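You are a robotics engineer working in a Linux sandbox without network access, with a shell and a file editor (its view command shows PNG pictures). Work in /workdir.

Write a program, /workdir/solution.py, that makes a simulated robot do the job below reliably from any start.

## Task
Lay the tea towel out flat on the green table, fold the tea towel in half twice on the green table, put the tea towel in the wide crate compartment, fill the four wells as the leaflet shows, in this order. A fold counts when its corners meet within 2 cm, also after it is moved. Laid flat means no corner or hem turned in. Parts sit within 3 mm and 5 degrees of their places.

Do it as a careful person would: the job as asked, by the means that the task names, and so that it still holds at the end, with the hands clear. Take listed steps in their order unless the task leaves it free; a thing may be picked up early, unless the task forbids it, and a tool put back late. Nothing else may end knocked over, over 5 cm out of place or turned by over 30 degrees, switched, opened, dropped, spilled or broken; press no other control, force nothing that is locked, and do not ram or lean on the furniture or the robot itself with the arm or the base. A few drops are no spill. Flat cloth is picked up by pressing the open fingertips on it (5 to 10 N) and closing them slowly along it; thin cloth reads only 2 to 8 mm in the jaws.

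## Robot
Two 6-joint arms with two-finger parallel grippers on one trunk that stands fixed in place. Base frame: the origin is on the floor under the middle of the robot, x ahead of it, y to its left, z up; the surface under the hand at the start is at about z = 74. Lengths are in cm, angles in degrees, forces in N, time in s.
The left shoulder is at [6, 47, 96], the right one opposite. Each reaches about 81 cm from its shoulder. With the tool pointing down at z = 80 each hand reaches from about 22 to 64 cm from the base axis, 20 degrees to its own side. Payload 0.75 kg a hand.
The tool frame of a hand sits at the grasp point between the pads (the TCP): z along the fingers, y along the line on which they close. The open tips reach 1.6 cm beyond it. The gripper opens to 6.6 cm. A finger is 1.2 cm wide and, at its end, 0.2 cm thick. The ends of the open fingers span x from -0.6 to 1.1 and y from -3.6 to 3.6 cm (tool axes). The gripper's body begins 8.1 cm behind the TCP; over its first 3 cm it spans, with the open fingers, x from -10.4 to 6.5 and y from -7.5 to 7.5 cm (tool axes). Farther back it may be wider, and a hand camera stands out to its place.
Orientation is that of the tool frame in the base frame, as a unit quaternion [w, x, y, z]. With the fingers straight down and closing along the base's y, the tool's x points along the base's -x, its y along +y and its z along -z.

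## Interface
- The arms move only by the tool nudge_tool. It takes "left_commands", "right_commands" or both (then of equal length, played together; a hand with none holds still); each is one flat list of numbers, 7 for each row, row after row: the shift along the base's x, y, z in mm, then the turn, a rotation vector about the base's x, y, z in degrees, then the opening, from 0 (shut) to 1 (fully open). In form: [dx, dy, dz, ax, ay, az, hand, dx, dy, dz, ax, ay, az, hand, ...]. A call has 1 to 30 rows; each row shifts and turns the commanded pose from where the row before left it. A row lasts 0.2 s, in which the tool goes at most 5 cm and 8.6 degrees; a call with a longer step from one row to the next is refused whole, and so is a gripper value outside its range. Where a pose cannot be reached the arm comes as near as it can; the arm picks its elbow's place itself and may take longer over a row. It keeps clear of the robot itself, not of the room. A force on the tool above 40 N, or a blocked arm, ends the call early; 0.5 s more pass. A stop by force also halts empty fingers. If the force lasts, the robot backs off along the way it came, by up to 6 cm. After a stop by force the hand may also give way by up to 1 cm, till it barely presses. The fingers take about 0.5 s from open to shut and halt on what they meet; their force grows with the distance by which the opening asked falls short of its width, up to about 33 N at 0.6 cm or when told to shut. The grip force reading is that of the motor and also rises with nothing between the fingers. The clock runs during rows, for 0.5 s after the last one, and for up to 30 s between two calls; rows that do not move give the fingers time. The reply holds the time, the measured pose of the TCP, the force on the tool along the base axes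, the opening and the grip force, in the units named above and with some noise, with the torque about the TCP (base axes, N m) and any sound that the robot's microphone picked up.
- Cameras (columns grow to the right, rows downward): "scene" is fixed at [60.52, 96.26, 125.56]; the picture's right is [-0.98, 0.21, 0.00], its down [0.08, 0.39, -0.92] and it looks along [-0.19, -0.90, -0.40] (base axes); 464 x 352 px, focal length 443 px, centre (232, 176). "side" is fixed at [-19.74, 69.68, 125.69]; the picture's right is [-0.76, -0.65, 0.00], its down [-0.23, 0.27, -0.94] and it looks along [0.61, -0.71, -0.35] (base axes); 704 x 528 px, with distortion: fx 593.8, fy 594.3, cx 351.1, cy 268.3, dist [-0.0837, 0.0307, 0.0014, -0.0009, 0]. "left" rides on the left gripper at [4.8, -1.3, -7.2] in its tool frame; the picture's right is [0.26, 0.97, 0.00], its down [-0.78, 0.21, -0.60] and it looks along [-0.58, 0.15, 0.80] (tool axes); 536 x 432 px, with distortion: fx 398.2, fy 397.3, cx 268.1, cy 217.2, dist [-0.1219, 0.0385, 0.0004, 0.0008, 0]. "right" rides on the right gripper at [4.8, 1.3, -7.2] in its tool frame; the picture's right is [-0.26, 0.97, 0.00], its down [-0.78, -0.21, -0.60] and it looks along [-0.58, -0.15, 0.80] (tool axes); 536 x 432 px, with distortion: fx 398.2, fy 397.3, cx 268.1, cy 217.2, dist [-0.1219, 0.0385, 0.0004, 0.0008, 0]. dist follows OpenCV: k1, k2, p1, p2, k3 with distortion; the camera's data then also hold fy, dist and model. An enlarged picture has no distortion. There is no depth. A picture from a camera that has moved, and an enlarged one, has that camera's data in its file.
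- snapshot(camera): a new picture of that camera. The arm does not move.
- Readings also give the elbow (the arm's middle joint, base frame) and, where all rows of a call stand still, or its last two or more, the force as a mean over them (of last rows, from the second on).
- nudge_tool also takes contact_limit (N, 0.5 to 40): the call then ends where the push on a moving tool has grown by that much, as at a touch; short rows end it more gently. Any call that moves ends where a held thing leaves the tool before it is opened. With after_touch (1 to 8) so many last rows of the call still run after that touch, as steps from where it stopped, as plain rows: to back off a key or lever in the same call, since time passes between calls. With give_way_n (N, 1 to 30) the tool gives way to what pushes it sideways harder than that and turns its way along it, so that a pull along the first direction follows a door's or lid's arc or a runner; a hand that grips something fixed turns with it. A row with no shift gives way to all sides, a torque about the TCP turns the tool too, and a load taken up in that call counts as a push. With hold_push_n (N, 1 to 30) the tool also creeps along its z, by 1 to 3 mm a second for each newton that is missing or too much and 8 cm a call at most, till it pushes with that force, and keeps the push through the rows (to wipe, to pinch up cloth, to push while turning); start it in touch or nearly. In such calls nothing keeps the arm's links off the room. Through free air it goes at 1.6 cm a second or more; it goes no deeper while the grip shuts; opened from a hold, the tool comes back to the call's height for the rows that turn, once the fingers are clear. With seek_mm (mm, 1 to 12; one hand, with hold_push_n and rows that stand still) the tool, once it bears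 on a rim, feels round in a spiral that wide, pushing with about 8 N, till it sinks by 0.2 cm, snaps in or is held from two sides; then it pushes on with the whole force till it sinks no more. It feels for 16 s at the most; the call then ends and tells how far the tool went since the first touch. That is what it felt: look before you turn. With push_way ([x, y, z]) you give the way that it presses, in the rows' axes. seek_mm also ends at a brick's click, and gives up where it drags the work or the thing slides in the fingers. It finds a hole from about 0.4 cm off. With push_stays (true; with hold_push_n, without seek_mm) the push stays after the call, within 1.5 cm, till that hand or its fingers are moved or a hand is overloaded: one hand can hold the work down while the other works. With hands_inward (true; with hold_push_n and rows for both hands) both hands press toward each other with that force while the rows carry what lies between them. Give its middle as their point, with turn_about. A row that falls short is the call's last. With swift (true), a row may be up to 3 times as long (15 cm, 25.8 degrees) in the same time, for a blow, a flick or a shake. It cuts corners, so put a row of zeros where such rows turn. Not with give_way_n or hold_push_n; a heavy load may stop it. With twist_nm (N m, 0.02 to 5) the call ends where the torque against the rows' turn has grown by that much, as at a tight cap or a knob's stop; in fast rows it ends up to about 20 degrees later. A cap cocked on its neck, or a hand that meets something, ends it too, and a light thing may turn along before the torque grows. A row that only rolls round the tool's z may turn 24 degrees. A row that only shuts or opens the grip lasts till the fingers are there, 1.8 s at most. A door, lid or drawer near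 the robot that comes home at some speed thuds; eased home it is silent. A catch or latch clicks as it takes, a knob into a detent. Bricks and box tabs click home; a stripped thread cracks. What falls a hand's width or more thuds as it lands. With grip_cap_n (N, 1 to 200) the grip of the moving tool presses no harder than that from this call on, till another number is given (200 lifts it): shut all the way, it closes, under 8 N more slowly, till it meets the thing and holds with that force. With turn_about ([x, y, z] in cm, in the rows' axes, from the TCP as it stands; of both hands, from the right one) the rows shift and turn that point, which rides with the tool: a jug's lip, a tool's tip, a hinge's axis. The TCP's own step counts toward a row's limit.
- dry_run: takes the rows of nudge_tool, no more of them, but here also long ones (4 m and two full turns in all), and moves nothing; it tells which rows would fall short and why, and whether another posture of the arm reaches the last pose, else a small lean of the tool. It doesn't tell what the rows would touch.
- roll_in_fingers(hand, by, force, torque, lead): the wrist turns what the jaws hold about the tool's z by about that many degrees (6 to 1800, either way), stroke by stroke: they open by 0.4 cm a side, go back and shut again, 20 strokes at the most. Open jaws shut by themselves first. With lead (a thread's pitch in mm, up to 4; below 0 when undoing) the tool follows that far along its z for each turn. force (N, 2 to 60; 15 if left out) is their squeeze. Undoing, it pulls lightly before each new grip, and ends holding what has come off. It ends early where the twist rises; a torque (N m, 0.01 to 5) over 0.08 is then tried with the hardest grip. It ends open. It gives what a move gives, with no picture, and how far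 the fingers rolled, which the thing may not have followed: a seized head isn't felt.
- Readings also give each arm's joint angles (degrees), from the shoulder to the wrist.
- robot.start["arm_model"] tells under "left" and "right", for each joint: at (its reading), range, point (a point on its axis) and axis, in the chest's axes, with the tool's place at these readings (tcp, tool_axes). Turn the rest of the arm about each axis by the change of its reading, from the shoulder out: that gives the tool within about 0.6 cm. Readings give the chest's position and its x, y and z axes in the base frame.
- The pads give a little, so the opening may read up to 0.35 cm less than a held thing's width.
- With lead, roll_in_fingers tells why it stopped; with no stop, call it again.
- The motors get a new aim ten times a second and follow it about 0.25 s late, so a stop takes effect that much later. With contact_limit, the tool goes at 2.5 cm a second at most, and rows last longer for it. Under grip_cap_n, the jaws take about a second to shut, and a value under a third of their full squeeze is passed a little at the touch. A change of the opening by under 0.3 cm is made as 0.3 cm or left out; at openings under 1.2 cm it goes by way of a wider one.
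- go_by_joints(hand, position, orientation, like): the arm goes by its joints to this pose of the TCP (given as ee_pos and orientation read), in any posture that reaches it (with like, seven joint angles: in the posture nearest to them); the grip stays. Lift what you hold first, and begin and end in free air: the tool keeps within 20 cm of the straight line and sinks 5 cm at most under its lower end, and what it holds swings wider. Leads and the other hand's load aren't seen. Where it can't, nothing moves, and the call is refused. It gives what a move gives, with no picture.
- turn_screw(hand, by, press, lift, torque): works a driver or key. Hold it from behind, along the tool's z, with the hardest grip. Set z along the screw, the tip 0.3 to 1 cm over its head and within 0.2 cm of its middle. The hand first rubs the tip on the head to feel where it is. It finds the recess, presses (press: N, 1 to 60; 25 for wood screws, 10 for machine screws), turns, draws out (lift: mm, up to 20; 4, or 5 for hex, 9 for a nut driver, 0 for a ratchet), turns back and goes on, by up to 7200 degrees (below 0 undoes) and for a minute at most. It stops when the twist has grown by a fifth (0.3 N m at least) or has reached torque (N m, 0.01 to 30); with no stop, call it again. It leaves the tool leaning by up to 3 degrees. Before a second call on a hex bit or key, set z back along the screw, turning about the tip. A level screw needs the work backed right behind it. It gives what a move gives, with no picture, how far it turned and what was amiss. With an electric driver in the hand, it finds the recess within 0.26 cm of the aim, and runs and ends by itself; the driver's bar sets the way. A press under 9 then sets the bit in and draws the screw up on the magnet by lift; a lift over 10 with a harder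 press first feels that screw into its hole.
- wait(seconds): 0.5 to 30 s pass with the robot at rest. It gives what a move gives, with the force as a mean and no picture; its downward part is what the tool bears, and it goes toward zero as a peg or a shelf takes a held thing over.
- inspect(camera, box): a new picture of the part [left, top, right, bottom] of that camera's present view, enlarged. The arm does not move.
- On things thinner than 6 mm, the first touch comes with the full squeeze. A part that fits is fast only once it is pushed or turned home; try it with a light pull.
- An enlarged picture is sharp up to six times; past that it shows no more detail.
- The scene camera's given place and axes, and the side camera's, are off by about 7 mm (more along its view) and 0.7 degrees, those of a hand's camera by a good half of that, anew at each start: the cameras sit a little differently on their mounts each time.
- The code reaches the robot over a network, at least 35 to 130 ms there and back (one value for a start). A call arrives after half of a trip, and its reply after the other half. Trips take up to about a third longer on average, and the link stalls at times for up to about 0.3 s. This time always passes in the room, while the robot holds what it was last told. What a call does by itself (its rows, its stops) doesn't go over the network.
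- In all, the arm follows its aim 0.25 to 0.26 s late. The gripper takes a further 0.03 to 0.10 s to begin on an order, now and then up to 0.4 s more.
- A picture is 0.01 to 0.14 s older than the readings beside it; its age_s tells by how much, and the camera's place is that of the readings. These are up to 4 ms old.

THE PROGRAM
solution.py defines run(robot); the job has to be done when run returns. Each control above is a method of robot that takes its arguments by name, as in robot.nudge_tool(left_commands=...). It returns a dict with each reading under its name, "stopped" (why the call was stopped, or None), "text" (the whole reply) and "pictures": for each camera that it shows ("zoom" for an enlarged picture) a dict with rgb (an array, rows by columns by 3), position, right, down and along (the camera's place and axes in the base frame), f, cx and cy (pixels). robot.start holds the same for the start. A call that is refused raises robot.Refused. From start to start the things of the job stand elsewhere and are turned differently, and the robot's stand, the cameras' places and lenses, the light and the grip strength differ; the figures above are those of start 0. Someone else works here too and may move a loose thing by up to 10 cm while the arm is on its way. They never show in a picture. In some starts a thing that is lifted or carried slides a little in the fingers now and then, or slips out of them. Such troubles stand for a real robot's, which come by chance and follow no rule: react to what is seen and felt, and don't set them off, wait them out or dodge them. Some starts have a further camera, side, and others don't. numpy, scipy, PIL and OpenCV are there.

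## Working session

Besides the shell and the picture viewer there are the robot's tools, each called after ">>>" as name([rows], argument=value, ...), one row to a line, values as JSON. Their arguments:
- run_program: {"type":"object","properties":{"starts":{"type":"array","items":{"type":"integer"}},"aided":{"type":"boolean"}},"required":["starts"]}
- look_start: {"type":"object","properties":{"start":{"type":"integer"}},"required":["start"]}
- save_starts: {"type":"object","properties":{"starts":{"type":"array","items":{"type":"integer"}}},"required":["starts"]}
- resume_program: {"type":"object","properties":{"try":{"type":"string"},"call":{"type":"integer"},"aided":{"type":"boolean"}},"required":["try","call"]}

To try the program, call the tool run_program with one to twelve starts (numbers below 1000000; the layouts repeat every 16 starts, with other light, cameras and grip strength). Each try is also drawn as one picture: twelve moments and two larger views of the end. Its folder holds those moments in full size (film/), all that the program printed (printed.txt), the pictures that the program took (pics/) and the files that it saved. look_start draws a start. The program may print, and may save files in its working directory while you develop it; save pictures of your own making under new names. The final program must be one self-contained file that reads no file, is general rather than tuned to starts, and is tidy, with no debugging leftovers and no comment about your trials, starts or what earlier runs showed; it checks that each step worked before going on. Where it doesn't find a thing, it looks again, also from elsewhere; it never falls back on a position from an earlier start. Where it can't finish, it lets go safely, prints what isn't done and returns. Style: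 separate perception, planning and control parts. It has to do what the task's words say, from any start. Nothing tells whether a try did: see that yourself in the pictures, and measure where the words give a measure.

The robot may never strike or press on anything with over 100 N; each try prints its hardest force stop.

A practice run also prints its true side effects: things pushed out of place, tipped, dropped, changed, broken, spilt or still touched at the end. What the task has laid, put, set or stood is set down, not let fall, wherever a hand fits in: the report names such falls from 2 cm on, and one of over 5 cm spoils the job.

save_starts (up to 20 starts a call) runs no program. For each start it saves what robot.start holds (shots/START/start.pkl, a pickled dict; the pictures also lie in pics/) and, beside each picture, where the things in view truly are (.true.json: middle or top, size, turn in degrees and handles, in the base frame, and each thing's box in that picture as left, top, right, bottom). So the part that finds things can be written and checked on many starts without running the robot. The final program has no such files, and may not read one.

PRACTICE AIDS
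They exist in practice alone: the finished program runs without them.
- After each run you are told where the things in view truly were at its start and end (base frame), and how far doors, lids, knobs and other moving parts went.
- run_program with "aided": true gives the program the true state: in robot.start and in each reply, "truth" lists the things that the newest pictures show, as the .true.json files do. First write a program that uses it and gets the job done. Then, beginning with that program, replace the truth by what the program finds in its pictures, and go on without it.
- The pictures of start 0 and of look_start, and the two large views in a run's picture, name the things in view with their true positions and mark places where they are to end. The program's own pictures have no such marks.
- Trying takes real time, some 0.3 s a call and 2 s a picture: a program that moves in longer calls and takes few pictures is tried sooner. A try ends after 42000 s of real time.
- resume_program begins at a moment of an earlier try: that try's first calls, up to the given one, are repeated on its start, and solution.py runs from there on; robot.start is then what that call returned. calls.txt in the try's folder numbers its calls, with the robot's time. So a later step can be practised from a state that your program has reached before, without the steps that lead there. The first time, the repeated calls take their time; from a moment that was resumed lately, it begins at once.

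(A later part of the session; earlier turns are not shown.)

```bash
cd /workdir; cat src/g_rig.py
```

```text
# ======================================================================================
# Control
# ======================================================================================

GRIP_FORCE = 15
CLOTH_Z = TABLE_Z + 0.2
# The most that the jaws read on a ridge of a single layer.
RIDGE_THICKNESS = 0.3


class Rig:
    """Moves the hands to true poses, making up for joint errors, sag and friction."""

    ROW_TIME = 0.2

    def __init__(self, robot):
        self.robot = robot
        self.reading = robot.start
        self.arms = {h: Arm(h, robot.start) for h in HANDS}
        self.blocks = [STAND]
        self.width = {h: JAW_SPAN for h in HANDS}
        self.push = {h: 0.0 for h in HANDS}
        self.goal, self.aim, self.drag, self.pivot = {}, {}, {}, {}
        for hand in HANDS:
            self.drag[hand] = np.zeros(6)
            self.resync(hand)

    # ---- readings

    def read_joints(self, hand):
        return np.array(self.reading[hand + "_joint angles"], float)[Arm.JOINTS]

    def joints(self, hand):
        q = self.read_joints(hand)
        return q + self.arms[hand].offset(q)

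    def pose(self, hand):
        return self.arms[hand].forward(self.joints(hand))

    def opening(self, hand):
        return self.reading[hand + "_opening"]

    def force(self, hand):
        return np.array(self.reading[hand + "_force"], float)

    def look(self, hand):
        picture = self.robot.snapshot(camera=hand)["pictures"][hand]
        return View(picture, self.arms[hand], self.read_joints(hand), self.opening(hand))

    # ---- moving

    def aim_for(self, hand, q):
        """The pose to ask for so that the joints come to rest at the true angles q."""
        arm = self.arms[hand]
        return arm.forward(q - arm.offset(q) - arm.rest_error(q, self.drag[hand], self.push[hand]))

    def resync(self, hand):
        """Take the motors' aim anew from where the hand rests."""
        self.goal[hand] = self.pivot[hand] = self.joints(hand)
        self.aim[hand] = self.aim_for(hand, self.goal[hand])

    def target(self, hand):
        """The true pose that the hand was last sent to."""
        return self.arms[hand].forward(self.goal[hand])

    def next_row(self, hand, q, width, push):
        """The row that takes the hand on to the joint angles q."""
        self.push[hand] = push
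        moved = q - self.pivot[hand]
        self.drag[hand] = np.where(abs(moved) > 0.2, np.sign(moved), self.drag[hand])
        self.pivot[hand] = np.where(moved * self.drag[hand] > 0, q, self.pivot[hand])
        before, after = self.aim[hand], self.aim_for(hand, q)
        after = blend(before, after, 1 / max(1.0, pose_gap(before, after, 4.9, 8.4)))
        self.goal[hand], self.aim[hand], self.width[hand] = q, after, width
        return [*(after.p - before.p) * 10, *turn_vector(after.R @ before.R.T), min(1.0, width / JAW_SPAN)]

    def play(self, tracks, widths=None, pushes=None, **options):
        """Run rows of joint angles, jaw widths and downward pushes per hand; False if cut short."""
        count = max(len(track) for track in tracks.values())
        for first in range(0, count, 30):
            commands = {}
            for hand, track in tracks.items():
                columns = track, (widths or {}).get(hand, [self.width[hand]]), (pushes or {}).get(hand, [0.0])
                rows = [self.next_row(hand, *(column[min(i, len(column) - 1)] for column in columns))
                        for i in range(first, min(first + 30, count))]
                commands[hand + "_commands"] = [float(x) for row in rows for x in row]
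            self.reading = self.robot.nudge_tool(**commands, **options)
            if self.reading["stopped"] or "out of reach" in self.reading["text"]:
                for hand in tracks:
                    self.resync(hand)
                return False
        return True

    def track(self, hand, poses, counts, by_joints=False):
        """Joint angles row by row, from the hand's goal through the poses."""
        arm, track = self.arms[hand], []
        q, pose = self.goal[hand], self.target(hand)
        for goal, count in zip(poses, counts):
            end = arm.inverse(goal, -6)
            for share in np.arange(1, count + 1) / count:
                if by_joints and end is not None:
                    track.append(q + (end - q) * share)
                else:
                    track.append(arm.inverse(blend(pose, goal, share), -6))
            if any(step is None for step in track) or (by_joints and abs(end - q).max() > 200):
                raise Failure(f"the {hand} hand cannot reach {np.round(goal.p)}")
            q, pose = end, goal
        return track

    def follow(self, fine, speed, widths=None, ease=True, calm=False, **options):
        """Run finely stepped joint tracks at speed cm/s; calm ones do not set hanging cloth swinging."""
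        step, rows = min(speed * self.ROW_TIME, 3.6), 1e-6
        for hand, joints in fine.items():
            poses = [self.arms[hand].forward(q) for q in joints]
            gaps = [pose_gap(a, b, step, min(6.5, 2 + 2 * step)) for a, b in zip(poses, poses[1:])]
            rows = np.maximum(rows, np.maximum(gaps, abs(np.diff(joints, axis=0)).max(1) / 11))
        clock = np.r_[0, np.cumsum(rows)]
        times = np.linspace(0, clock[-1], math.ceil(clock[-1]) + 1)
        times = np.r_[times[1:-1], times[-1] - times[1] * np.array([0.35, 0.08] * (ease and not calm) + [0])]
        times = np.pad(times, 3 * calm, constant_values=(0, times[-1]))
        window = np.ones(4) / 4 if calm else np.ones(1)
        tracks = {h: list(np.array([np.convolve(np.interp(times, clock, q), window, "valid") for q in joints.T]).T)
                  for h, joints in fine.items()}
        return self.play(tracks, {h: [w] for h, w in (widths or {}).items()}, **options)

    def move(self, paths, speed=15.0, by_joints=False, **options):
        """Move the hands together through their poses (one or a list per hand)."""
        paths = {h: [p] if isinstance(p, Pose) else list(p) for h, p in paths.items()}
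        counts = np.max([[1 + int(pose_gap(a, b, 1.5, 4)) for a, b in zip([self.target(h)] + poses, poses)]
                         for h, poses in paths.items()], axis=0)
        fine = {h: np.array([self.goal[h]] + self.track(h, poses, counts, by_joints)) for h, poses in paths.items()}
        return self.follow(fine, speed, **options)

    def travel(self, goals, widths=None, speed=20.0, ease=True):
        """Take hands to poses by a free way; a hand that is in the way goes home."""
        ends = {h: self.arms[h].inverse(pose, -2) for h, pose in goals.items()}
        if any(q is None for q in ends.values()):
            raise Failure("a hand cannot reach its goal")
        stages = plan_travel(self.arms, self.goal, ends, self.blocks)
        for stage in stages:
            last = stage is stages[-1]
            if not self.follow(stage, speed, widths, ease and last) and not last:
                raise Failure("a hand was stopped on its way")

    def settle(self, hands, tolerance=0.15, tries=3):
        """Correct what the hands, in free air, are still off their goals."""
        for _ in range(tries):
            goals = {h: self.goal[h] for h in hands if norm(self.pose(h).p - self.target(h).p) > tolerance}
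            if not goals:
                return
            for hand in goals:
                self.resync(hand)
            self.play({h: [q, q] for h, q in goals.items()})

    def jaws(self, widths, rows=2, goals=None, **options):
        """Open or shut the jaws evenly over so many rows, while the hands go on to goals."""
        goals = {h: (goals or {}).get(h, raised(self.target(h), 0.02)) for h in widths}
        tracks = {h: self.track(h, [goals[h]], [rows + 1]) for h in widths}
        ramps = {h: np.linspace(self.width[h], w, rows + 1)[1:] for h, w in widths.items()}
        return self.play(tracks, ramps, **options)

    def tips(self):
        return {h: tip_of(self.target(h)) for h in HANDS}

    # ---- cloth

    def press(self, poses, push, starts=None):
        """Set the fingertips down with a push; returns how far above their poses they stop."""
        self.move(starts or {h: raised(pose, 1.2) for h, pose in poses.items()}, 8)
        self.settle(poses, 0.2, 2)
        self.play({h: self.track(h, [pose, pose], [3, 3]) for h, pose in poses.items()}, None,
                  {h: [0, 0, 0, push / 2, push] for h in poses})
        return {h: float(np.clip(self.pose(h).p[2] - pose.p[2], -0.5, 0.8)) for h, pose in poses.items()}

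    def wipe(self, paths, push, widths=None, **options):
        """Take the pressed fingertips through poses, one a row."""
        self.play({h: self.track(h, poses, [1] * len(poses)) for h, poses in paths.items()}, widths,
                  {h: [push] for h in paths}, **options)

    def gather(self, pinches, push, rows=6):
        """Press the fingertips down, shut them along the table and lift them a little."""
        level = self.press({h: k.pose(k.width, CLOTH_Z) for h, k in pinches.items()}, push)
        widths = {h: [k.width, *np.linspace(k.width, 0, rows + 1), 0, 0] for h, k in pinches.items()}
        self.wipe({h: [k.pose(max(0.4, w), CLOTH_Z + level[h]) for w in widths[h][:-1]] for h, k in pinches.items()},
                  push, {h: steps[1:] for h, steps in widths.items()}, grip_cap_n=200)
        self.move({h: k.pose(0.4, CLOTH_Z + 2.5) for h, k in pinches.items()}, 7, ease=False)

    def pinch(self, pinches, aim):
        """Pinch up the cloth where aim(view, pinch) says; a pinch that reads empty or too thick is made anew."""
        self.travel({h: k.pose(k.width, CLOTH_Z + 4) for h, k in pinches.items()}, {h: k.width for h, k in pinches.items()})
        push = 10.0
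        for thickest in (RIDGE_THICKNESS, JAW_SPAN):
            for hand, pinch in pinches.items():
                pinch.spot = pinch.spot + pinch.out * aim(self.look(hand), pinch)
            self.gather(pinches, push)
            pinches = {h: k for h, k in pinches.items() if not self.holds([h]) or self.opening(h) > thickest}
            if not pinches:
                return
            push = 8.0 if self.holds(pinches) else 15.0
            self.unpinch(pinches, dict.fromkeys(pinches, 0.0))
        raise Failure("a pinch missed the towel")

    def unpinch(self, pinches, draws, push=7.0, rows=6):
        """Set pinched ridges down, open them out along the table, and draw the cloth taut."""
        z, shares = CLOTH_Z, np.linspace(0, 1, rows + 1)[1:]
        level = self.press({h: k.pose(0.4, z) for h, k in pinches.items()}, push,
                           {h: k.pose(0.4, z + 1.6, k.out * k.sweep) for h, k in pinches.items()})
        widths = {h: 0.4 + (k.width - 0.4) * shares for h, k in pinches.items()}
        self.wipe({h: [k.pose(w, z + level[h]) for w in [0.4, *widths[h]]]
                   + [k.pose(k.width, z + level[h], draws[h] * t) for t in (0, 0.25, 0.5, 0.75, 1, 1)]
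                   for h, k in pinches.items()}, push, widths)
        self.move({h: k.pose(k.width, z + 4, draws[h]) for h, k in pinches.items()}, 8)

    def holds(self, hands, thickness=0.08):
        return all(self.opening(h) >= thickness for h in hands)

    def carry(self, pinches, stations, speed=None, **options):
        """Take pinched cloth through stations (a point and a turn per hand); one a row if no speed is given."""
        paths = {h: [k.carried(*station[h]) for station in stations] for h, k in pinches.items()}
        for hand, pinch in pinches.items():
            pinch.turn = stations[-1][hand][1]
        for _ in range(3):
            if speed:
                done = self.move(paths, speed, by_joints=True, **options)
            else:
                done = self.play({h: self.track(h, poses, [1] * len(poses), True) for h, poses in paths.items()})
            if "force" in (self.reading["stopped"] or "") or not self.holds(pinches):
                raise Failure("the towel was lost or caught on its way")
            if done:
                return
            passed = np.argmin(sum(norm([pose.p for pose in poses] - self.target(h).p) for h, poses in paths.items()))
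            paths = {h: poses[min(passed + 1, len(poses) - 1):] for h, poses in paths.items()}

    def let_go(self, pinches, width=3.5, rise=7.0):
        """Open the outer fingers only, and rise."""
        outs = {h: at_height(along(heading(k.out) + k.turn), 0.0) for h, k in pinches.items()}
        tips = {h: self.tips()[h] + outs[h] * (width / 2 - 0.2) for h in pinches}
        self.jaws({h: width for h in pinches}, 4, {h: k.carried(tips[h]) for h, k in pinches.items()})
        self.move({h: k.carried(tips[h] + UP * rise) for h, k in pinches.items()}, 10, ease=False)

    def skid(self, hand, poses, width, push, hover=2.5):
        """Slide cloth over the table under the open fingertips."""
        self.travel(dict(HOME, **{hand: raised(poses[0], hover)}), {hand: width}, ease=False)
        level = self.press({hand: poses[0]}, push)[hand]
        self.wipe({hand: [raised(pose, level) for pose in poses[1:] + poses[-1:]]}, push)
        self.resync(hand)
        self.move({hand: raised(self.target(hand), hover + 0.5)}, 8, ease=False)

    def set_down_cloth(self):
        """Lower whatever cloth the hands hold, and open them."""
        tips = {h: tip for h, tip in self.tips().items() if self.width[h] < 0.1}
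        if tips:
            clear = min(block.distance(at_height(tip, TABLE_Z + 3)) for block in self.blocks for tip in tips.values()) > 8
            drop = max(0, min(tip[2] for tip in tips.values()) - TABLE_Z - (5 if clear else 12))
            self.move({h: reaching(self.arms[h], tip - UP * drop, self.target(h).R, -2) for h, tip in tips.items()},
                      12, by_joints=True)
            self.jaws({h: JAW_SPAN for h in tips})

    # ---- items

    def back_off(self, hand, way):
        """Draw the hand back along its fingers, if they are down among the things."""
        if tip_of(self.target(hand))[2] < CRUISE_Z - 3:
            self.move({hand: drawn_back(self.target(hand), way)}, 12, ease=False)

    def grip(self, hand, width):
        """Shut the jaws gently; True if they hold something about that wide."""
        self.jaws({hand: 0.0}, 2, grip_cap_n=GRIP_FORCE)
        self.play({hand: [self.goal[hand]] * 2})
        return abs(self.opening(hand) + 0.15 - width) < 0.5
```

```bash
cd /workdir; sed -n 1,300p src/h_job.py
```

```text
# ======================================================================================
# The job
# ======================================================================================

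class Scene:
    """What is known of the things on the table, and the looks that keep it up to date."""

    def __init__(self, rig):
        self.rig = rig
        self.crate = self.leaflet = self.layout = self.towel = self.towel_centre = None
        self.places, self.confirmed, self.empty_wells = {}, set(), list(ITEMS)

    def things(self, but=None):
        things = [(CRATE, self.crate), (LEAFLET, self.leaflet), *self.places.items()]
        return [(solid, pose) for solid, pose in things if pose is not None and solid is not but]

    def blocks(self, but=None):
        return [STAND, *itertools.starmap(block_of, self.things(but))]

    def note(self, item, pose):
        self.places[item] = pose
        self.confirmed.discard(item)
        self.rig.blocks = self.blocks()

    def note_crate(self, pose):
        self.crate = pose
        self.rig.blocks = self.blocks()

    def place_of(self, item):
        if self.places[item] is None:
            self.find_item(item)
        return self.places[item]

    def look(self, spots, distance):
        """A picture from each hand that is given a spot to look at."""
        self.rig.travel(plan_looks(self.rig.arms, spots, distance, self.rig.blocks), {h: JAW_SPAN for h in spots})
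        return [self.rig.look(h) for h in spots]

    def look_at(self, spot, distance):
        return self.look({"left" if spot[1] > 0 else "right": spot}, distance)

    def look_around(self):
        return [view for x, y in ((32, 34), (58, 32), (58, 10), (32, 10))
                for view in self.look({"left": (x, y), "right": (x, y - 40)}, 44)]

    def survey(self):
        """Look over the table, calibrate the arms on the pictures, and find everything."""
        rig, views = self.rig, []
        for poses in survey_poses():
            rig.travel(poses, {h: JAW_SPAN for h in HANDS})
            views += [rig.look(h) for h in HANDS]
        if calibrate_by_features(rig.arms, Matches(views)) < 0.5:
            raise Failure("the hand cameras' pictures do not fit together")
        for hand in HANDS:
            rig.resync(hand)
        top = TopView(views, (15, -90), (92, 62), 0.3)
        self.crate = find_crate(views, top)
        self.leaflet = find_leaflet(views, top, self.crate)
        self.layout = Layout(find_near_edge(top), find_left_edge(top), self.crate)
        for item in ITEMS:
            self.note(item, self.spot_item(item, views))
        self.towel_centre = self.outline(views[:12]).centre

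    def spot_item(self, item, views):
        return item.find(views, self.things(), (53, -11), (36, 74))

    def find_item(self, item, near=None):
        """Look for an item around a place, and failing that everywhere."""
        before, pose = self.places[item], None
        self.note(item, None)
        if near is not None:
            views = self.look_at(near, 34) + self.look_at(near + [0, 5, 0], 42)
            pose = item.find(views, self.things(), near, 18)
        pose = pose or self.spot_item(item, self.look_around())
        if pose is None:
            raise Failure(f"the {item.name} is not in sight")
        self.note(item, pose)
        if before and norm(pose.p - before.p) < 0.8:
            self.confirmed.add(item)

    def look_into_well(self, item, distance):
        well = at_height(in_crate(self.crate, item.well), TABLE_Z + CRATE_SIZE[2])
        self.rig.travel({"right": viewing_pose("right", well, distance, tool_axes(90))}, {"right": JAW_SPAN})
        return self.rig.look("right")

    def see_well(self, item):
        """Find the empty wells exactly, from just above this item's; failing that, look for the crate first."""
        for distance in (20, 26, 23):
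            crate, share = align_wells(self.look_into_well(item, distance), self.crate, self.empty_wells)
            if share > 0.6:
                self.note_crate(crate)
                return
            views = [view for shift in ((0, 0), (-4, -8), (4, 8)) for view in self.look({"right": self.crate.p[:2] + shift}, 44)]
            self.note_crate(find_crate(views, TopView(views, self.crate.p[:2] - 28, self.crate.p[:2] + 28, 0.3)))
        raise Failure(f"the well for the {item.name} is not in sight")

    def outline(self, views):
        low, high = np.array([self.layout.near_edge + 0.8, -50]), np.array([78, self.layout.left_edge - 1.5])
        return Towel(views, low, high, self.blocks())

    def see_towel(self, views):
        """The towel's outline from these views, and from more where they miss some of it."""
        try:
            towel = self.outline(views)
        except Failure:
            views = self.look_around()
            towel = self.outline(views)
        for distance in (36, 44, 30):
            if towel.unseen() is not None:
                views = views + self.look_at(towel.unseen(), distance)
                towel = self.outline(views)
        self.towel, self.towel_centre = towel, towel.centre
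        return towel

    def see_heap(self):
        return self.see_towel(self.look({h: self.towel_centre + [0, 4 * SIDE[h]] for h in HANDS}, 42))

    def see_spread(self, *xs):
        """The towel where it has been laid, from above both its ends."""
        rounds = [{h: (x + self.layout.shift, self.layout.towel_y + 19 * SIDE[h]) for h in HANDS} for x in xs]
        return self.see_towel([view for spots in rounds for view in self.look(spots, 34)])

    def see_packet(self, spot):
        """The length of the twice folded towel, which lies near a spot."""
        packet = self.see_towel(self.look({"left": spot}, 36))
        if not packet.measures(TOWEL_LENGTH / 2, TOWEL_WIDTH / 2, 3.0):
            raise Failure("the towel does not lie evenly folded")
        return float(np.clip(packet.quad.lengths.mean(), 22.2, 23.6))

    def see_overhang(self, length):
        """The table's left edge and the folded towel of that length, where it has been slid there."""
        x, edge = self.layout.lane_x, self.layout.left_edge
        spots = {"left": (x, edge - 3), "right": (x, edge - 37)} if length > TOWEL_WIDTH else {"left": (x, edge - 8)}
        views = self.look(spots, 32)
        self.layout.left_edge = find_left_edge(TopView(views[:1], (x - 16, edge - 6), (x + 16, edge + 6), 0.1))
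        self.see_towel(views)

    def see_packed(self):
        """Whether the towel lies folded within the walls of the crate's wide compartment."""
        views = [view for x in (-4, 5) for view in self.look({"left": in_crate(self.crate, COMPARTMENT + [x, 0])}, 36)]
        inside, on_walls = towel_in_crate(views, refit_crate(views, self.crate, 1.0))
        return 250 < inside < 440 and on_walls < 4


class TowelWork:
    """Flattens the towel, folds it twice and lays it in the crate."""

    # How far beyond the laid towel's middle and how high the hands are, row by row, while they cast it flat.
    CAST = [(16.6, 27.5), (12.2, 25.5), (8.6, 22.3), (5.6, 18.6), (2.6, 14.9), (-0.4, 12.2)]
    # How far ahead and how high they are while they brush its hanging halves onto the table.
    BRUSH = [(0, 15.4), (3, 14.3), (10, 12.8), (15, 10), (22.5, 2.8), (24, 1.2)]
    # How true the outline and the first fold have to be, try by try.
    FLAT_TOLERANCES = [0.85] * 6 + [1.1] * 3 + [1.4] * 3
    FOLD_TOLERANCES = [1.4, 1.5, 1.7, 2.0]
    OVERHANG = 3.3
    # How far inside the lower end, along the strip and across it, the upper end is laid; and its gap to the crate's near wall.
    LANDING = 0.7, 0.6
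    WALL_GAP = 3.0

    def __init__(self, rig, scene):
        self.rig, self.scene, self.arms = rig, scene, rig.arms
        self.stripe = None

    # ---- laying it flat

    def flatten(self):
        """Hang the towel by a hem and lay it out, till it is seen to lie flat."""
        towel, last_side = self.scene.see_heap(), None
        for tolerance in self.FLAT_TOLERANCES:
            if towel.measures(TOWEL_LENGTH, TOWEL_WIDTH, tolerance):
                return
            try:
                hem, pull = self.choose_hem(towel, last_side)
                pinches = plan_hem_pinches(self.arms, hem, self.rig.blocks)
                if pinches is None:
                    self.pull_nearer(towel, pull)
                    towel = self.scene.see_heap()
                else:
                    last_side = hem.side
                    self.lay_out(self.take_long_hem(hem, pinches), hem.side)
                    towel = self.scene.see_spread(56, 33)
            except Failure:
                self.rig.set_down_cloth()
                towel = self.scene.see_heap()
        raise Failure("the towel does not lie flat")

    def choose_hem(self, towel, last_side):
        """The hem to hang the towel by, and the pull that would bring it within easy reach."""
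        near_edge = self.scene.layout.near_edge
        if self.stripe and towel.measures(TOWEL_LENGTH, TOWEL_WIDTH / 2, 2.6):
            hem = towel.upper_hem(self.stripe)
            return hem, plan_pull(self.arms, towel, hem, near_edge)
        return plan_hem(self.arms, towel, last_side, near_edge)

    def pull_nearer(self, towel, pull):
        hand, poses = plan_towel_slide(self.arms, towel, pull)
        self.rig.skid(hand, poses, 4.5, 4, 7)
        self.scene.towel_centre = towel.centre + (poses[-1].p - poses[0].p)[:2]

    @staticmethod
    def aim_by_hem(view, pinch):
        """How far out a pinch has to shift to have its margin of cloth."""
        margin = distance_to_table(view, pinch.crest, pinch.out)
        if margin == 0:
            raise Failure("the towel is not where it was")
        return 0.0 if margin is None else np.clip(margin - pinch.margin, -1.5, 1.5)

    def take_long_hem(self, hem, pinches):
        """Get both hands onto the corners of a long hem, starting from this hem."""
        self.rig.pinch(pinches, self.aim_by_hem)
        if not hem.long:
            left, right = (pinches[h].insets for h in HANDS)
            self.trail(Sheet(pinches, min(hem.length + 1, TOWEL_WIDTH) - 0.5 - left[1] - right[1], 180, left[0] - right[0]))
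            pinches["right"] = self.take_trailing_corner()
        length = min(hem.length + 1, TOWEL_LENGTH + 0.3) if hem.long else TOWEL_LENGTH
        return Sheet(pinches, length - sum(k.insets[0] for k in pinches.values()), 90)

    def trail(self, sheet):
        """Hang the towel by a short hem and trail the other onto the table; the left hand keeps its corner."""
        rig, (x, y), (left, right) = self.rig, self.scene.layout.hanging, (sheet.pinches[h] for h in HANDS)
        top = TOWEL_LENGTH - right.insets[0] + 3
        rig.carry(sheet.pinches, sheet.hoisted(rig.tips(), x, y, top), 18, calm=True)
        rig.carry(sheet.pinches, [sheet.at(x, y + 7, top - 5.5), sheet.at(x, 6, top - 6.5 + y)], 14, calm=True)
        rig.jaws({"right": JAW_SPAN})
        rig.move({"left": [left.carried(np.array([x - 12, max(10, y + 22), 96])), left.carried(np.array([x - 12, y + 28, 93]))],
                  "right": [right.carried(np.array([x + 11, -6, 106])), self.trailing_view(34)]}, 20, by_joints=True)

    def trailing_view(self, distance):
        return viewing_pose("right", at_height(self.scene.layout.hanging + [-8, 3], TABLE_Z), distance, tool_axes(45))

    def take_trailing_corner(self):
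        corner = other_way(self.scene.outline([self.rig.look("right")]).outermost(-135))
        pinch = cheapest(ridge_pinches(self.arms["right"], corner, 0.0, 0, 90, self.rig.blocks), "pinch the towel's corner")
        self.rig.pinch({"right": pinch}, self.aim_by_hem)
        return pinch

    def lay_out(self, sheet, side):
        """Hang the towel by a long hem, cast its free hem onto the table on that side and lay the rest from there."""
        rig, layout = self.rig, self.scene.layout
        more = 5.5 - np.mean([k.insets[1] for k in sheet.pinches.values()])

        def at(beyond, height):
            return sheet.at(43.3 + layout.shift + side * beyond, layout.towel_y, height)

        rig.carry(sheet.pinches, sheet.hoisted(rig.tips(), 43.3 + layout.shift + side * 10.2, layout.towel_y, 29.7 + more)
                  + [at(21.2, 28.5 + more)], 16, calm=True)
        rig.carry(sheet.pinches, [at(beyond, height + more) for beyond, height in self.CAST])
        rig.carry(sheet.pinches, [at(-9.8 - more, 4.0)], 12)
        draws = {h: np.array([-1.9 * side, 0.5 * SIDE[h]]) for h in HANDS}
        rig.unpinch({h: k.undone_at(at(-9.5 - more, 0)[h][0][:2], draws[h]) for h, k in sheet.pinches.items()}, draws)

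    # ---- folding

    def fold(self):
        """Fold the flat towel twice; where a fold turns out uneven, lay it flat and begin anew."""
        for tries, tolerance in enumerate(self.FOLD_TOLERANCES):
            if tries:
                self.flatten()
            try:
                self.fold_lengthwise(tolerance)
                self.fold_across()
                return
            except Failure:
                self.rig.set_down_cloth()
        raise Failure("the towel's folds are not even")

    def aim_by_stripe(self, view, pinch):
        """How far out a pinch has to shift to have its crest on the towel's middle line."""
        distance = distance_to_stripe([view], pinch.crest, pinch.out)
        if distance is None:
            raise Failure("the towel is not where it was")
        return wrap(distance - self.stripe - 0.1, STRIPE_PITCH)

    def fold_lengthwise(self, tolerance):
        """Lift the towel by its middle line, so that its halves hang together, and lay it down."""
        rig, flat, x, y = self.rig, self.scene.towel.quad, 26 + self.scene.layout.shift, self.scene.layout.towel_y
        self.stripe = self.scene.towel.middle_stripe()
        pinches = {h: plan_crease_pinch(self.arms[h], flat, rig.blocks) for h in HANDS}
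        rig.pinch(pinches, self.aim_by_stripe)
        sheet = Sheet(pinches, norm(pinches["left"].spot - pinches["right"].spot), 90)
        rig.carry(pinches, sheet.hoisted(rig.tips(), *flat.centre, 17.5) + [sheet.at(x, y, 17.5)], 12, calm=True)
        rig.carry(pinches, [sheet.at(x + ahead, y, height) for ahead, height in self.BRUSH], 13)
        rig.let_go(pinches)
        strip = self.scene.see_spread(42)
        if not strip.measures(TOWEL_LENGTH, TOWEL_WIDTH / 2, 2.6) or strip.fold_mismatch(self.stripe) > tolerance:
            raise Failure("the first fold is not even")

    def slide_over_edge(self, length):
        """Slide the folded towel of that length till its left end overhangs the table; returns its corners."""
        layout = self.scene.layout
        for _ in range(5):
            quad = self.scene.towel.quad
            if abs((quad.ends["right"] + quad.leftward * length)[1] - layout.left_edge - self.OVERHANG) < 1.0:
                return quad
            start, goal = quad.ends["right"] + quad.leftward * (length - 6), np.array([layout.lane_x, layout.left_edge + self.OVERHANG - 6])
            self.rig.skid("left", plan_skid(self.arms["left"], start, goal, (heading(quad.leftward) - 180, -90), TABLE_Z + 0.4), 5, 6)
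            self.scene.see_overhang(length)
        raise Failure("the towel cannot be slid over the table's edge")
```

```bash
cd /workdir; sed -n 300,575p src/h_job.py
```

```text
        raise Failure("the towel cannot be slid over the table's edge")

    def take_overhang(self, length):
        """Take all layers of the overhanging end by their faces; returns the hold."""
        rig = self.rig
        for _ in range(3):
            quad = self.slide_over_edge(length)
            reach = (self.scene.layout.left_edge + 0.5 - quad.ends["right"][1]) / quad.leftward[1]
            hold = EndHold(self.arms["left"], quad.ends["right"], quad.leftward, reach)
            rig.travel({"left": hold.at(7, 13, -78)}, {"left": 6.2}, ease=False)
            rig.move({"left": hold.along((7, -0.3, -78), (1, -0.3, -78))}, 12)
            rig.settle(["left"], 0.2, 2)
            rig.move({"left": hold.at(0, -0.3, -78)}, 6)
            rig.jaws({"left": 0.0}, 6, {"left": hold.at(0, 0.3, -78)}, grip_cap_n=200)
            rig.play({"left": [rig.goal["left"]] * 2})
            if rig.holds(["left"]):
                return hold
            rig.jaws({"left": 6.2})
            rig.move({"left": hold.along((7, 0, -78), (7, 13, -78))}, 12, ease=False)
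            self.scene.see_overhang(length)
        raise Failure("the jaws missed the towel's end")

    def bring_end(self, poses, speed, **options):
        if not (self.rig.move({"left": poses}, speed, by_joints=True, **options) and self.rig.holds(["left"])):
            raise Failure("the towel was lost or caught on its way")

    def fold_across(self):
        """Lay the strip's left end onto its right end."""
        rig, scene = self.rig, self.scene
        length = float(np.clip(scene.towel.quad.lengths.mean(), 44.8, 46.0))
        taken = self.take_overhang(length)
        depth, draw = length - taken.depth, np.clip(8 - taken.end[1], 0, 15)
        self.bring_end(taken.along((draw * 0.3, 4, -70), (draw, 12, -55)), 10)
        lying = scene.outline(scene.look({"right": (scene.layout.lane_x, max(10, scene.layout.left_edge - 37))}, 32))
        corner = lying.outermost(-135).p
        way = unit(rig.tips()["left"][:2] - (corner + lying.outermost(-45).p) / 2)
        end = corner - across(way) * (scene.towel.quad.widths[1] / 2 - self.LANDING[1])
        rig.travel({"right": HOME["right"]}, ease=False)
        hold = EndHold(self.arms["left"], end, way, depth + self.LANDING[0])
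        self.bring_end(hold.along((28, 13.5, -25), (20, 16, -5), (11, 12.8, 15), (4, 7.5, 27)), 11)
        self.bring_end(hold.along((0.3, 3.5, 35), (-0.2, 1.0, 35)), 7)
        rig.jaws({"left": 1.6}, 3, {"left": hold.at(0.2, 1.4, 35)})
        rig.move({"left": hold.along((-depth - 1, 1.6, 25), (-depth - 3, 6, 10))}, 7, ease=False)
        scene.see_packet(end + way * TOWEL_LENGTH / 4)

    # ---- into the crate

    def turn_round(self):
        """Turn the folded towel on the table till its open end is on the left; returns its length."""
        packet, spot = self.scene.towel.quad, self.scene.layout.turntable
        turn = 270 - heading(packet.leftward)
        yaws = heading(spot - self.arms["left"].shoulder[:2]) + np.array([-turn, turn]) / 2
        self.rig.skid("left", plan_skid(self.arms["left"], packet.centre, spot, yaws, TABLE_Z + 0.6), 6, 5)
        return self.scene.see_packet(spot)

    def move_crate(self, xy):
        """Slide the crate to a place, holding it by the web between its two middle wells."""
        rig, scene = self.rig, self.scene
        for _ in range(4):
            scene.see_well(ITEMS[1])
            if norm(scene.crate.p[:2] - xy) < 1.5 and abs(heading(scene.crate.R[:, 0])) < 5:
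                return
            grip, goal = web_grip(scene.crate), CRATE.resting(xy, 0)
            rig.travel(dict(HOME, right=raised(grip, 4)), {"right": WEB_WIDTH + 1.1}, ease=False)
            rig.move({"right": raised(grip, 2)}, 8)
            rig.settle(["right"], 0.1, 3)
            if rig.move({"right": grip}, 4) and rig.grip("right", WEB_WIDTH):
                rig.move({"right": web_grip(goal)}, 8, calm=True)
                scene.note_crate(moved_by(rig.pose("right"), relative(scene.crate, grip)))
                scene.note_crate(CRATE.resting(scene.crate.p, heading(scene.crate.R[:, 0])))
            rig.jaws({"right": WEB_WIDTH + 1.0}, 3)
            rig.move({"right": raised(rig.target("right"), 5)}, 6, ease=False)
        raise Failure("the crate cannot be moved")

    def lay_in_crate(self, length):
        """Hang the folded towel by its open end, lower its closed end to the crate's far wall and lay it from there."""
        rig, crate = self.rig, self.scene.crate
        rig.travel({"right": HOME["right"]}, ease=False)
        taken = self.take_overhang(length)
        hang, depth = taken.depth, length - taken.depth
        near_end = in_crate(crate, COMPARTMENT - [COMPARTMENT_SIZE[0] / 2 - self.WALL_GAP, 0])
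        hold = EndHold(self.arms["left"], near_end, crate.R[:2, 0], depth)
        self.bring_end(taken.along((-1, 5, -65), (-6, 13, -40), (-13, hang - 0.3, -15), (-16, hang + 6, 0)), 10)
        self.bring_end(hold.along((hang - 4.5, hang + 6.5, 45), (hang - 4.5, hang + 1.9, 45)), 10, calm=True)
        self.bring_end(hold.along((hang - 0.7, hang + 1.6, 45)), 4, calm=True)
        self.bring_end(hold.along((11, 13.5, 40), (4, 7.5, 33), (0.3, 3.5, 30), (-0.2, 1.3, 30)), 7)
        rig.jaws({"left": 2.0}, 3, {"left": hold.at(0.2, 1.7, 30)})
        rig.move({"left": hold.along((0.2 - depth, 1.8, 20), (-0.6 - depth, 5, 8), (-0.6 - depth, 11, 5))}, 6, ease=False)

    def pack(self):
        """Bring the folded towel and the crate to the left hand, lay the one in the other, and put the crate back."""
        place = self.scene.crate.p[:2] - [0.5, 0]
        length = self.turn_round()
        self.slide_over_edge(length)
        try:
            self.move_crate(self.scene.layout.dock)
            self.lay_in_crate(length)
            packed = self.scene.see_packed()
        finally:
            self.rig.set_down_cloth()
            self.move_crate(place)
        if not packed:
            raise Failure("the towel does not lie folded inside the compartment")


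class ItemWork:
    """Moves the four items: out of the towel's way, and later into their wells."""

    # Where an item is set, try by try, beside the place at which its well is seen.
    SEARCH = [(0, 0), (0, 0), (0.3, 0), (-0.3, 0), (0, 0.35), (0, -0.35)]

    def __init__(self, rig, scene):
        self.rig, self.scene = rig, scene

    def plan(self, hand, item, goals, for_well=False):
        return plan_move(self.rig.arms[hand], item, self.scene.place_of(item), goals, self.scene.blocks(item), for_well)

    # ---- one move

    def pick(self, hand, item, grip):
        """Take an item after a last look at it; returns the pose that it had."""
        rig, pose = self.rig, self.scene.place_of(item)
        tool = moved_by(pose, grip.tool)
        hover = 2.5 + ((tip_of(tool) - pose.p - item.points @ pose.R.T) @ tool.R[:, 2]).max()
        rig.travel(dict(HOME, **{hand: drawn_back(tool, min(hover, 7.0))}), {hand: jaw_width(grip)})
        views = [rig.look(hand)]
        seen = item.fit(views, pose, 1.0)
        if item.agreement(views, seen) > 0.55 and item.coloured(views, seen)[0] > 100:
            pose = Pose(seen.p, pose.R if item.round and standing(pose) else seen.R)
        elif item not in self.scene.confirmed:
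            raise Failure(f"the {item.name} is not where it was")
        tool = moved_by(pose, grip.tool)
        rig.move({hand: drawn_back(tool, hover - 1.8)}, 8)
        rig.settle([hand], 0.12, 2)
        if not (rig.move({hand: tool}, 8) and rig.grip(hand, grip.width)):
            raise Failure(f"the jaws missed the {item.name}")
        return pose

    def bring(self, hand, grip, poses, speed, **options):
        """Move a held item through tool poses."""
        if not (self.rig.move({hand: poses}, speed, **options) and self.rig.holds([hand], grip.width - 0.7)):
            raise Failure("an item was lost or caught on its way")

    def carry(self, hand, item, grip, start, goal):
        path = plan_carry(self.rig.arms[hand], item, grip, start, goal, self.scene.blocks(item))
        if path is None:
            raise Failure(f"there is no free way for the {item.name}")
        self.bring(hand, grip, path[0], 8, ease=False)
        self.bring(hand, grip, path[1:], 16, by_joints=True)

    def tool_for(self, hand, item, grip, goal):
        """The hand's pose that puts the held item at a goal, after a look at how it sits in the fingers."""
        view, tool = self.rig.look(hand), self.rig.pose(hand)
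        axes = tool.R @ grip.tool.R.T
        return moved_by(goal, relative(tool, item.fit_held(view, Pose(tool.p - axes @ grip.tool.p, axes), tool)))

    def stand(self, hand, item, grip, goal):
        self.bring(hand, grip, raised(moved_by(goal, grip.tool), 0.05), 7)

    def insert(self, hand, item, grip, goal):
        """Lower the held item into its well; where it lands on the rim, lift it and aim anew."""
        rig = self.rig

        def sinks(height):
            self.bring(hand, grip, raised(tool, height), 4)
            return rig.pose(hand).p[2] - tool.p[2] - height

        for shift in self.SEARCH:
            tool = self.tool_for(hand, item, grip, Pose(goal.p + at_height(shift, 0.0), goal.R))
            self.bring(hand, grip, raised(tool, WELL_DEPTH + 0.7), 6)
            rig.settle([hand], 0.07, 3)
            if sinks(WELL_DEPTH - 1.0) < 0.4 and sinks(0.0) < 0.8:
                return
            self.bring(hand, grip, raised(tool, WELL_DEPTH + 2), 6)
        raise Failure("an item does not go into its well")

    def put_back(self, hand, item, grip, start):
        rig, tool = self.rig, moved_by(start, grip.tool)
        z = max(rig.target(hand).p[2], tool.p[2] + 6.5)
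        way = [Pose(at_height(pose.p, z), pose.R) for pose in (rig.target(hand), tool)]
        with contextlib.suppress(Failure):
            self.bring(hand, grip, way + [tool], 10, by_joints=True)

    def transfer(self, hand, item, grip, goal, set_down, play):
        """Take an item to a goal and open the jaws by that play; False if it had to be looked for again."""
        rig, start, done = self.rig, None, False
        try:
            start = self.pick(hand, item, grip)
            self.carry(hand, item, grip, start, goal)
            set_down(hand, item, grip, goal)
            done = True
        except Failure:
            if start and rig.holds([hand], grip.width - 0.7):
                self.put_back(hand, item, grip, start)
        near = tip_of(rig.target(hand))
        if rig.width[hand] < 0.1:
            rig.jaws({hand: min(JAW_SPAN, grip.width + play)}, 3)
        rig.back_off(hand, item.hold + 3.0)
        if done:
            self.scene.note(item, goal)
        else:
            self.scene.find_item(item, near)
        return done

    def shift(self, item, spots, clearings):
        """Stand an item on the first spot that a hand can take it to; a lying one may go by way of a clearing."""
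        pose, arms = self.scene.place_of(item), self.rig.arms
        options = [(hand, standing_at(item, spot)) for spot in spots for hand in HANDS]
        if not standing(pose):
            options += [(hand, standing_at(item, spot)) for spot in clearings for hand in HANDS]
            options += [(hand, lying_at(item, spot, pose, arms[hand].shoulder)) for spot in clearings for hand in HANDS]
        for hand, goals in options:
            plan = self.plan(hand, item, goals)
            if plan:
                self.transfer(hand, item, *plan, self.stand, 2.0)
                return
        if standing(pose):
            raise Failure(f"there is no way to move the {item.name}")
        hand = "left" if pose.p[1] > 0 else "right"
        poses = plan_drag(arms[hand], pose, self.scene.layout.clearings[0], self.scene.blocks(item))
        self.rig.skid(hand, poses, 1.5, 4)
        self.scene.find_item(item, tip_of(poses[-1]))

    # ---- the steps

    def clear_table(self):
        """Put the items where the towel will not touch them."""
        layout, shoulder = self.scene.layout, self.rig.arms["left"].shoulder
        for _ in range(14):
            places = {item: self.scene.place_of(item) for item in ITEMS}
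            in_way = [item for item, pose in places.items() if layout.room_from_towel(pose.p) < 2.8]
            if not in_way:
                return
            item = min(in_way, key=lambda item: norm(places[item].p - shoulder - [50, 0, 0]))
            others = [pose.p for other, pose in places.items() if other is not item]
            places = layout.parking_places(shoulder, others)
            self.shift(item, places[:200:20], places[:60:20])
        raise Failure("the items cannot be put out of the towel's way")

    def fill_well(self, item):
        """Bring an item within the right hand's reach and seat it in its well."""
        scene = self.scene

        def plan():
            return standing(scene.place_of(item)) and self.plan("right", item, seated_in(item, scene.crate), True)

        for _ in range(12):
            if plan():
                scene.see_well(item)
            found = plan()
            if not found:
                self.shift(item, scene.layout.handovers, scene.layout.clearings)
            elif self.transfer("right", item, *found, self.insert, 1.0):
                if any(item.stands_at(scene.look_into_well(item, far), scene.place_of(item)) for far in (26, 33)):
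                    scene.empty_wells.remove(item)
                    return
                scene.find_item(item)
        raise Failure(f"the {item.name} does not go into its well")


def run(robot):
    rig = Rig(robot)
    scene = Scene(rig)
    towel, items = TowelWork(rig, scene), ItemWork(rig, scene)
    steps = [("find the things", scene.survey), ("make room for the towel", items.clear_table),
             ("lay the towel flat", towel.flatten), ("fold it twice", towel.fold), ("put it in the crate", towel.pack)]
    steps += [(f"put the {item.name} in its well", partial(items.fill_well, item)) for item in ITEMS]
    for done, (_, step) in enumerate(steps):
        try:
            step()
        except (Failure, robot.Refused) as trouble:
            print(f"Stopped: {trouble}. Not done: {', '.join(name for name, _ in steps[done:])}.")
            break
    with contextlib.suppress(Failure, robot.Refused):
        rig.set_down_cloth()
        rig.travel(HOME, ease=False)
```

```bash
cd /workdir/dev; cat devkit.py log1.py v27.py last.py res.py; cat hm2.py; cat wall.sh
```

```text
# ---- development only
import pickle, time, os, sys, traceback
np.set_printoptions(precision=2, suppress=True, linewidth=200)
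T0 = time.time(); np.set_printoptions(legacy='1.25')
class Tap:
    def __init__(s, robot):
        s.robot = robot; s.start = robot.start; s.Refused = robot.Refused; s.log = [('start', {}, robot.start)]
        s.truth = {t['name']: t for t in robot.start.get('truth', [])}; s.out = open('dev.txt', 'w'); s.t = robot.start.get('t', 0); s.n = 0
    def say(s, *a):
        print('[%d %.0fs %.0fr]' % (s.n, s.t, time.time() - T0), *a, file=s.out, flush=True)
    def __getattr__(s, name):
        def call(**kw):
            r = getattr(s.robot, name)(**kw); s.n += 1
            s.log.append((name, kw, r)); s.t = r.get('t', s.t)
            for t in r.get('truth', []): s.truth[t['name']] = t
            odd = [(k + ': ' + str(r[k]))[:130] for k in r if not k.startswith(('left_', 'right_', 'chest', 'left joints', 'right joints', 'stops so', 'stopped in')) and k not in ('t', 'text', 'pictures', 'truth', 'taken', 'head pan, tilt') and r[k] is not None]
            if odd and name != 'inspect': s.say('NOTE', name, odd)
            return r
        return call
    def save(s):
        pickle.dump(s.log, open('log.pkl', 'wb'))
def report(g, tag=''):
    for h in HANDS:
        a, b = g.pose(h), g.target(h)
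        g.robot.say(tag, h[0], a.p, 'err', a.p - b.p, turn_vector(a.R @ b.R.T).round(1), 'F', g.force(h), 'op', g.opening(h), g.reading[h + '_finger_force'])
def practice(robot):
    tap = Tap(robot)
    try:
        main(tap)
    except BaseException:
        print(traceback.format_exc()[-250:]); tap.say(traceback.format_exc())
    tap.save()


# ---- logging for practice
job = run
def number(): return int(os.getcwd().split('start')[-1].split('_')[0])
TAP = None
NAMES = dict(zip(ITEMS, ('candle tin', 'wax melt bar', 'blue matchbox', 'small oil bottle')))
def say(*a): TAP.say(*a)
def fresh():
    TAP.snapshot(camera='scene'); return TAP.truth
def tw(tag, side=False):
    if side and 'side' in TAP.start['pictures']: TAP.snapshot(camera='side')
    T = fresh().get('tea towel')
    if T: say(tag, 'open', T['lies_open'], 'top', T['top_z'], T['own_corners'])
def ti(item, tag, pose=None):
    T = TAP.truth.get(NAMES[item])
    if T: say(tag, item.name, T['centre'], 'yaw', T['yaw'], 'tilt', T['tilt'], '' if pose is None else 'est err %s dyaw %.0f up %.0f' % (pose.p - T['centre'], wrap(heading(pose.R[:, 0]) - T['yaw'], 180), pose.R[2, 2]))
def hook(cls, name, before=None, after=None):
    f = getattr(cls, name)
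    def g(self, *a, **k):
        if before: before(self, *a)
        r = f(self, *a, **k)
        if after: after(self, r, *a)
        return r
    setattr(cls, name, g)
def fhook(name, after):
    f = globals()[name]
    def g(*a, **k):
        r = f(*a, **k); after(r, *a); return r
    globals()[name] = g
def fail(self, *a):
    Exception.__init__(self, *a); say('FAILURE', *a, [f.name for f in traceback.extract_stack()[-8:-1] if f.name != 'g'])
Failure.__init__ = fail
def rep(g, hands, tag):
    for h in hands:
        a, b = g.pose(h), g.target(h); say(tag, h[0], 'tip', tip_of(a), 'err', tip_of(a) - tip_of(b), 'op', g.opening(h), 'F', g.force(h))
def surveyed(s, r):
    pickle.dump({h: a.errors for h, a in s.rig.arms.items()}, open('cal.pkl', 'wb'))
    say('crate', s.crate.p, heading(s.crate.R[:, 0]), 'leaflet', s.leaflet.p, 'edges', s.layout.near_edge, s.layout.left_edge)
    for it in ITEMS: ti(it, 'found', s.places[it]) if s.places[it] else say('NOT FOUND', it.name)
hook(Scene, 'survey', after=surveyed)
hook(Scene, 'find_item', after=lambda s, r, it, *a: (fresh(), ti(it, 'refound', s.places[it])))
def seen(s, t, *a):
    say('seen', t.quad.corners.round(1).tolist(), 'L', t.quad.lengths, 'W', t.quad.widths, 'rag %.1f area %.0f' % (t.raggedness(), t.area)); tw('is', True)
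hook(Scene, 'see_towel', after=seen)
for cls, names in ((TowelWork, ('flatten', 'fold_lengthwise', 'fold_across', 'pack')), (ItemWork, ('clear_table', 'fill_well'))):
    for n in names: hook(cls, n, lambda s, *a, n=n: say('STAGE', n, *[getattr(x, 'name', 'again') for x in a]), lambda s, r, *a, n=n: say('DONE', n, *[getattr(x, 'name', 'again') for x in a]))
hook(TowelWork, 'choose_hem', after=lambda s, r, t, *a: say('hem', 'long' if r[0].long else 'short', r[0].side, [r[0].corners[h].p for h in HANDS], r[0].length, 'pull', r[1]))
hook(Rig, 'pinch', lambda g, P, *a: say('pinch', [(h[0], k.spot, round(k.yaw), k.pitch) for h, k in P.items()]), lambda g, r, P, *a: (rep(g, P, 'pinched'), [g.look(h) for h in P], tw('pinched')))
hook(Rig, 'let_go', lambda g, P, *a: (rep(g, P, 'held'), tw('held')))
hook(Rig, 'unpinch', lambda g, P, *a: (rep(g, P, 'held'), tw('held')) if list(P.values())[0].sweep else say('REPINCH', list(P)), lambda g, r, P, *a: ([g.look(h) for h in P], tw('ironed')) if list(P.values())[0].sweep else 0)
hook(Rig, 'gather', after=lambda g, r, P, *a: say('gathered', {h[0]: g.opening(h) for h in P}))
fhook('distance_to_table', lambda r, *a: say('margin', r))
hook(TowelWork, 'aim_by_stripe', after=lambda s, r, *a: say('stripe aim %.2f' % r, s.stripe))
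hook(Towel, 'fold_mismatch', after=lambda t, r, st: say('MISMATCH %.2f' % r, [np.array(t.fold_errors(h, st)) for h in HANDS], 'true', gaps()))
def gaps():
    C = np.array(fresh()['tea towel']['own_corners']); return np.array([norm(C[i] - C[j]) for i, j in ((0, 1), (3, 2), (0, 3), (1, 2), (0, 2), (1, 3))]).round(1)
def tc(tag):
    T = [t for k, t in fresh().items() if 'crate' in k and 'centre' in t][0]; say(tag, T['centre'], T.get('yaw'), T.get('tilt'))
hook(Scene, 'see_packet', after=lambda s, r, *a: say('PACKET', r, gaps()))
hook(Scene, 'see_overhang', after=lambda s, r, *a: say('edge', s.layout.left_edge, gaps()))
hook(TowelWork, 'move_crate', after=lambda s, r, xy: (say('CRATE goal', xy, 'seen', s.scene.crate.p), tc('crate is'), say('GAPS', gaps())))
hook(Rig, 'grip', after=lambda g, r, h, w: (say('web grip', r, g.opening(h)), g.look(h)) if w == WEB_WIDTH else 0)
hook(Rig, 'jaws', lambda g, W, *a: rep(g, W, 'dragged') if W.get('right') == WEB_WIDTH + 1.0 else 0)
hook(TowelWork, 'bring_end', after=lambda s, r, *a: (rep(s.rig, ['left'], 'brought'), tw('brought', True), say('GAPS', gaps())) if getattr(s, 'packing', 0) else 0)
hook(TowelWork, 'lay_in_crate', lambda s, *a: setattr(s, 'packing', 1), lambda s, r, *a: say('LAID', gaps()))
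hook(Rig, 'press', after=lambda g, r, P, *a: (say('level', r), rep(g, P, 'pressed')))
hook(TowelWork, 'trail', after=lambda s, r, *a: tw('trailed', True))
hook(TowelWork, 'take_overhang', after=lambda s, r, *a: (say('depth', a[0] - r.depth), rep(s.rig, ['left'], 'taken'), s.rig.look('left')))
hook(TowelWork, 'pack', after=lambda s, r: tw('packed', True))
fhook('towel_in_crate', lambda r, *a: (say('in crate', r), tw('crate', True)))
fhook('align_wells', lambda r, v, c, i: say('wells', r[0].p, heading(r[0].R[:, 0]), 'share %.2f' % r[1]))
hook(Item, 'stands_at', after=lambda it, r, v, p: (fresh(), say('seated?', r), ti(it, 'final')))
hook(ItemWork, 'pick', after=lambda s, r, h, it, grip: (ti(it, 'picked', r), rep(s.rig, [h], 'grip')))
hook(ItemWork, 'insert', after=lambda s, r, h, *a: (rep(s.rig, [h], 'down'), s.rig.look(h)))
def toolfor(s, r, h, it, grip, goal):
    say('held shift', relative(r, moved_by(goal, grip.tool)).p, turn_vector(relative(r, moved_by(goal, grip.tool)).R).round(1))
hook(ItemWork, 'tool_for', after=toolfor)
hook(ItemWork, 'bring', after=lambda s, r, h, grip, poses, speed, **k: rep(s.rig, [h], 'sunk') if speed == 4 else 0)
def settled(g, r, hands, tol=0, *a):
    if tol == 0.07:
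        g.look('right'); rep(g, hands, 'over well'); it = g.item; fresh(); ti(it, 'hover')
hook(Rig, 'settle', after=settled)
hook(ItemWork, 'transfer', lambda s, h, it, *a: setattr(s.rig, 'item', it), lambda s, r, h, it, g, goal, *a: ti(it, 'put %s' % r, goal) if fresh() else 0)
def go_on(name):
    f = getattr(TowelWork, name)
    def g(self):
        if getattr(self, 'broken', False): return
        try: f(self)
        except Failure:
            self.broken = True; say('TOWEL GIVEN UP in', name); self.rig.set_down_cloth()
    setattr(TowelWork, name, g)
def main(robot):
    global TAP
    TAP = robot; variant(number()); job(robot)
def variant(n):
    def late(limit):
        def check(*a):
            if TAP.t > limit: raise KeyboardInterrupt
        return check
    hook(TowelWork, 'choose_hem', late(720))
    hook(ItemWork, 'fill_well', late(780))
run = practice
run = practice


# ---- resuming
import re
def restore(robot, run):
    """Rig and scene as they were at the resumed call of that run."""
    global TAP
    TAP = robot; s = number(); folder = f'/workdir/runs/{run}_start{s}/'
    first = pickle.load(open(f'/workdir/shots/{s % 16}/start.pkl', 'rb'))
    robot.start = dict(first, **robot.wait(seconds=0.5)); robot.start['pictures'] = {'side': 0} if os.path.exists(folder + 'pics/000_side.png') else {}
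    rig = Rig(robot)
    for h, e in pickle.load(open(folder + 'cal.pkl', 'rb')).items():
        rig.arms[h].errors = e; rig.resync(h); rig.width[h] = JAW_SPAN if rig.opening(h) > 6.2 else rig.opening(h) * (rig.opening(h) > 1.5)
    scene = Scene(rig); text = open(folder + 'dev.txt').read()
    v = [float(x) for x in re.findall(r'-?\d+\.?\d*(?:e-?\d+)?', re.search(r'\] crate (.*)', text).group(1))]
    scene.crate = CRATE.resting(v[:2], v[3]); scene.leaflet = LEAFLET.resting(v[4:6], 0); scene.layout = Layout(v[7], v[8], scene.crate)
    T = fresh(); scene.off = np.mean([[float(x) for x in m.split()] for m in re.findall(r'picked .* est err \[(.*?)\]', text)[:4]] or [[.5, 0, 0]], 0) * [1, 1, 0]
    for it in ITEMS:
        if NAMES[it] in T: scene.note(it, it.resting(np.add(T[NAMES[it]]['centre'], scene.off), T[NAMES[it]]['yaw']))
    scene.towel_centre = np.array(T['tea towel']['centre'][:2])
    say('restored', scene.off); tw('start')
    return rig, scene
def corners(scene):
    return np.array(fresh()['tea towel']['own_corners']) + scene.off
def spread(C):
    C = np.array(C); return norm(C[:, None] - C).max()
"""hem choice on cached outlines: hm2.py [show bad]"""
from m1 import *
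from hm import truth_of
def all_states():
    for s in pickle.load(open('/workdir/dev/tows.pkl','rb')):
        t=Towel.__new__(Towel); t.__dict__.update(s['t']); s['towel']=t; yield s
ARMS={h:Arm(h,start(0)) for h in HANDS}
def draw(s,hem,txt):
    im=s['im'].copy(); c=s['c']; px=lambda p:(int((c[1]+28-p[1])/.2),int((c[0]+25-p[0])/.2))
    for j,p in enumerate(s['C']): cv2.putText(im,str(j),px(p),0,.5,(0,0,255),2)
    if hem:
        for h,k in hem.corners.items(): cv2.circle(im,px(k.p),6,(0,0,0) if h=='left' else (255,0,255),2)
    cv2.putText(im,f"{s['run']} {s['n']} {txt}",(3,14),0,.45,(255,255,0),1); return im
if __name__=='__main__':
    ims=[]; tally={}
    for s in all_states():
        t=s['towel']
        if t.measures(TOWEL_LENGTH,TOWEL_WIDTH,1.1): continue
        try: hem,pull=plan_hem(ARMS,t,[],s['ne']) if 'taken' in plan_hem.__code__.co_varnames else plan_hem(ARMS,t,None,s['ne'])
        except Failure: hem=None
        e=truth_of(hem,s['C']) if hem else 99
        k=('none' if not hem else 'L' if hem.long else 'S')+('ok' if e<2.5 else '~' if e<6 else 'X'); tally[k]=tally.get(k,0)+1
        if e>=6: ims.append(draw(s,hem,k+' %.1f'%[l for l,h in t.hems() if h.length==hem.length and h.long==hem.long and norm(h.corners['left'].p-hem.corners['left'].p)<.01][0] if hem else k))
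    print(tally); sheet(ims[:48],7,'a.png')
#!/bin/bash
export OMP_NUM_THREADS=1 OPENBLAS_NUM_THREADS=1; cd /workdir/dev
python3 world.py 0 1 2 3 4 5 6 7 "$@" > /tmp/a.txt 2>&1 &  python3 world.py 8 9 10 11 12 13 14 15 "$@" > /tmp/b.txt 2>&1; wait; cat /tmp/a.txt /tmp/b.txt | sed 's/Not done.*//' | cut -c1-260
```

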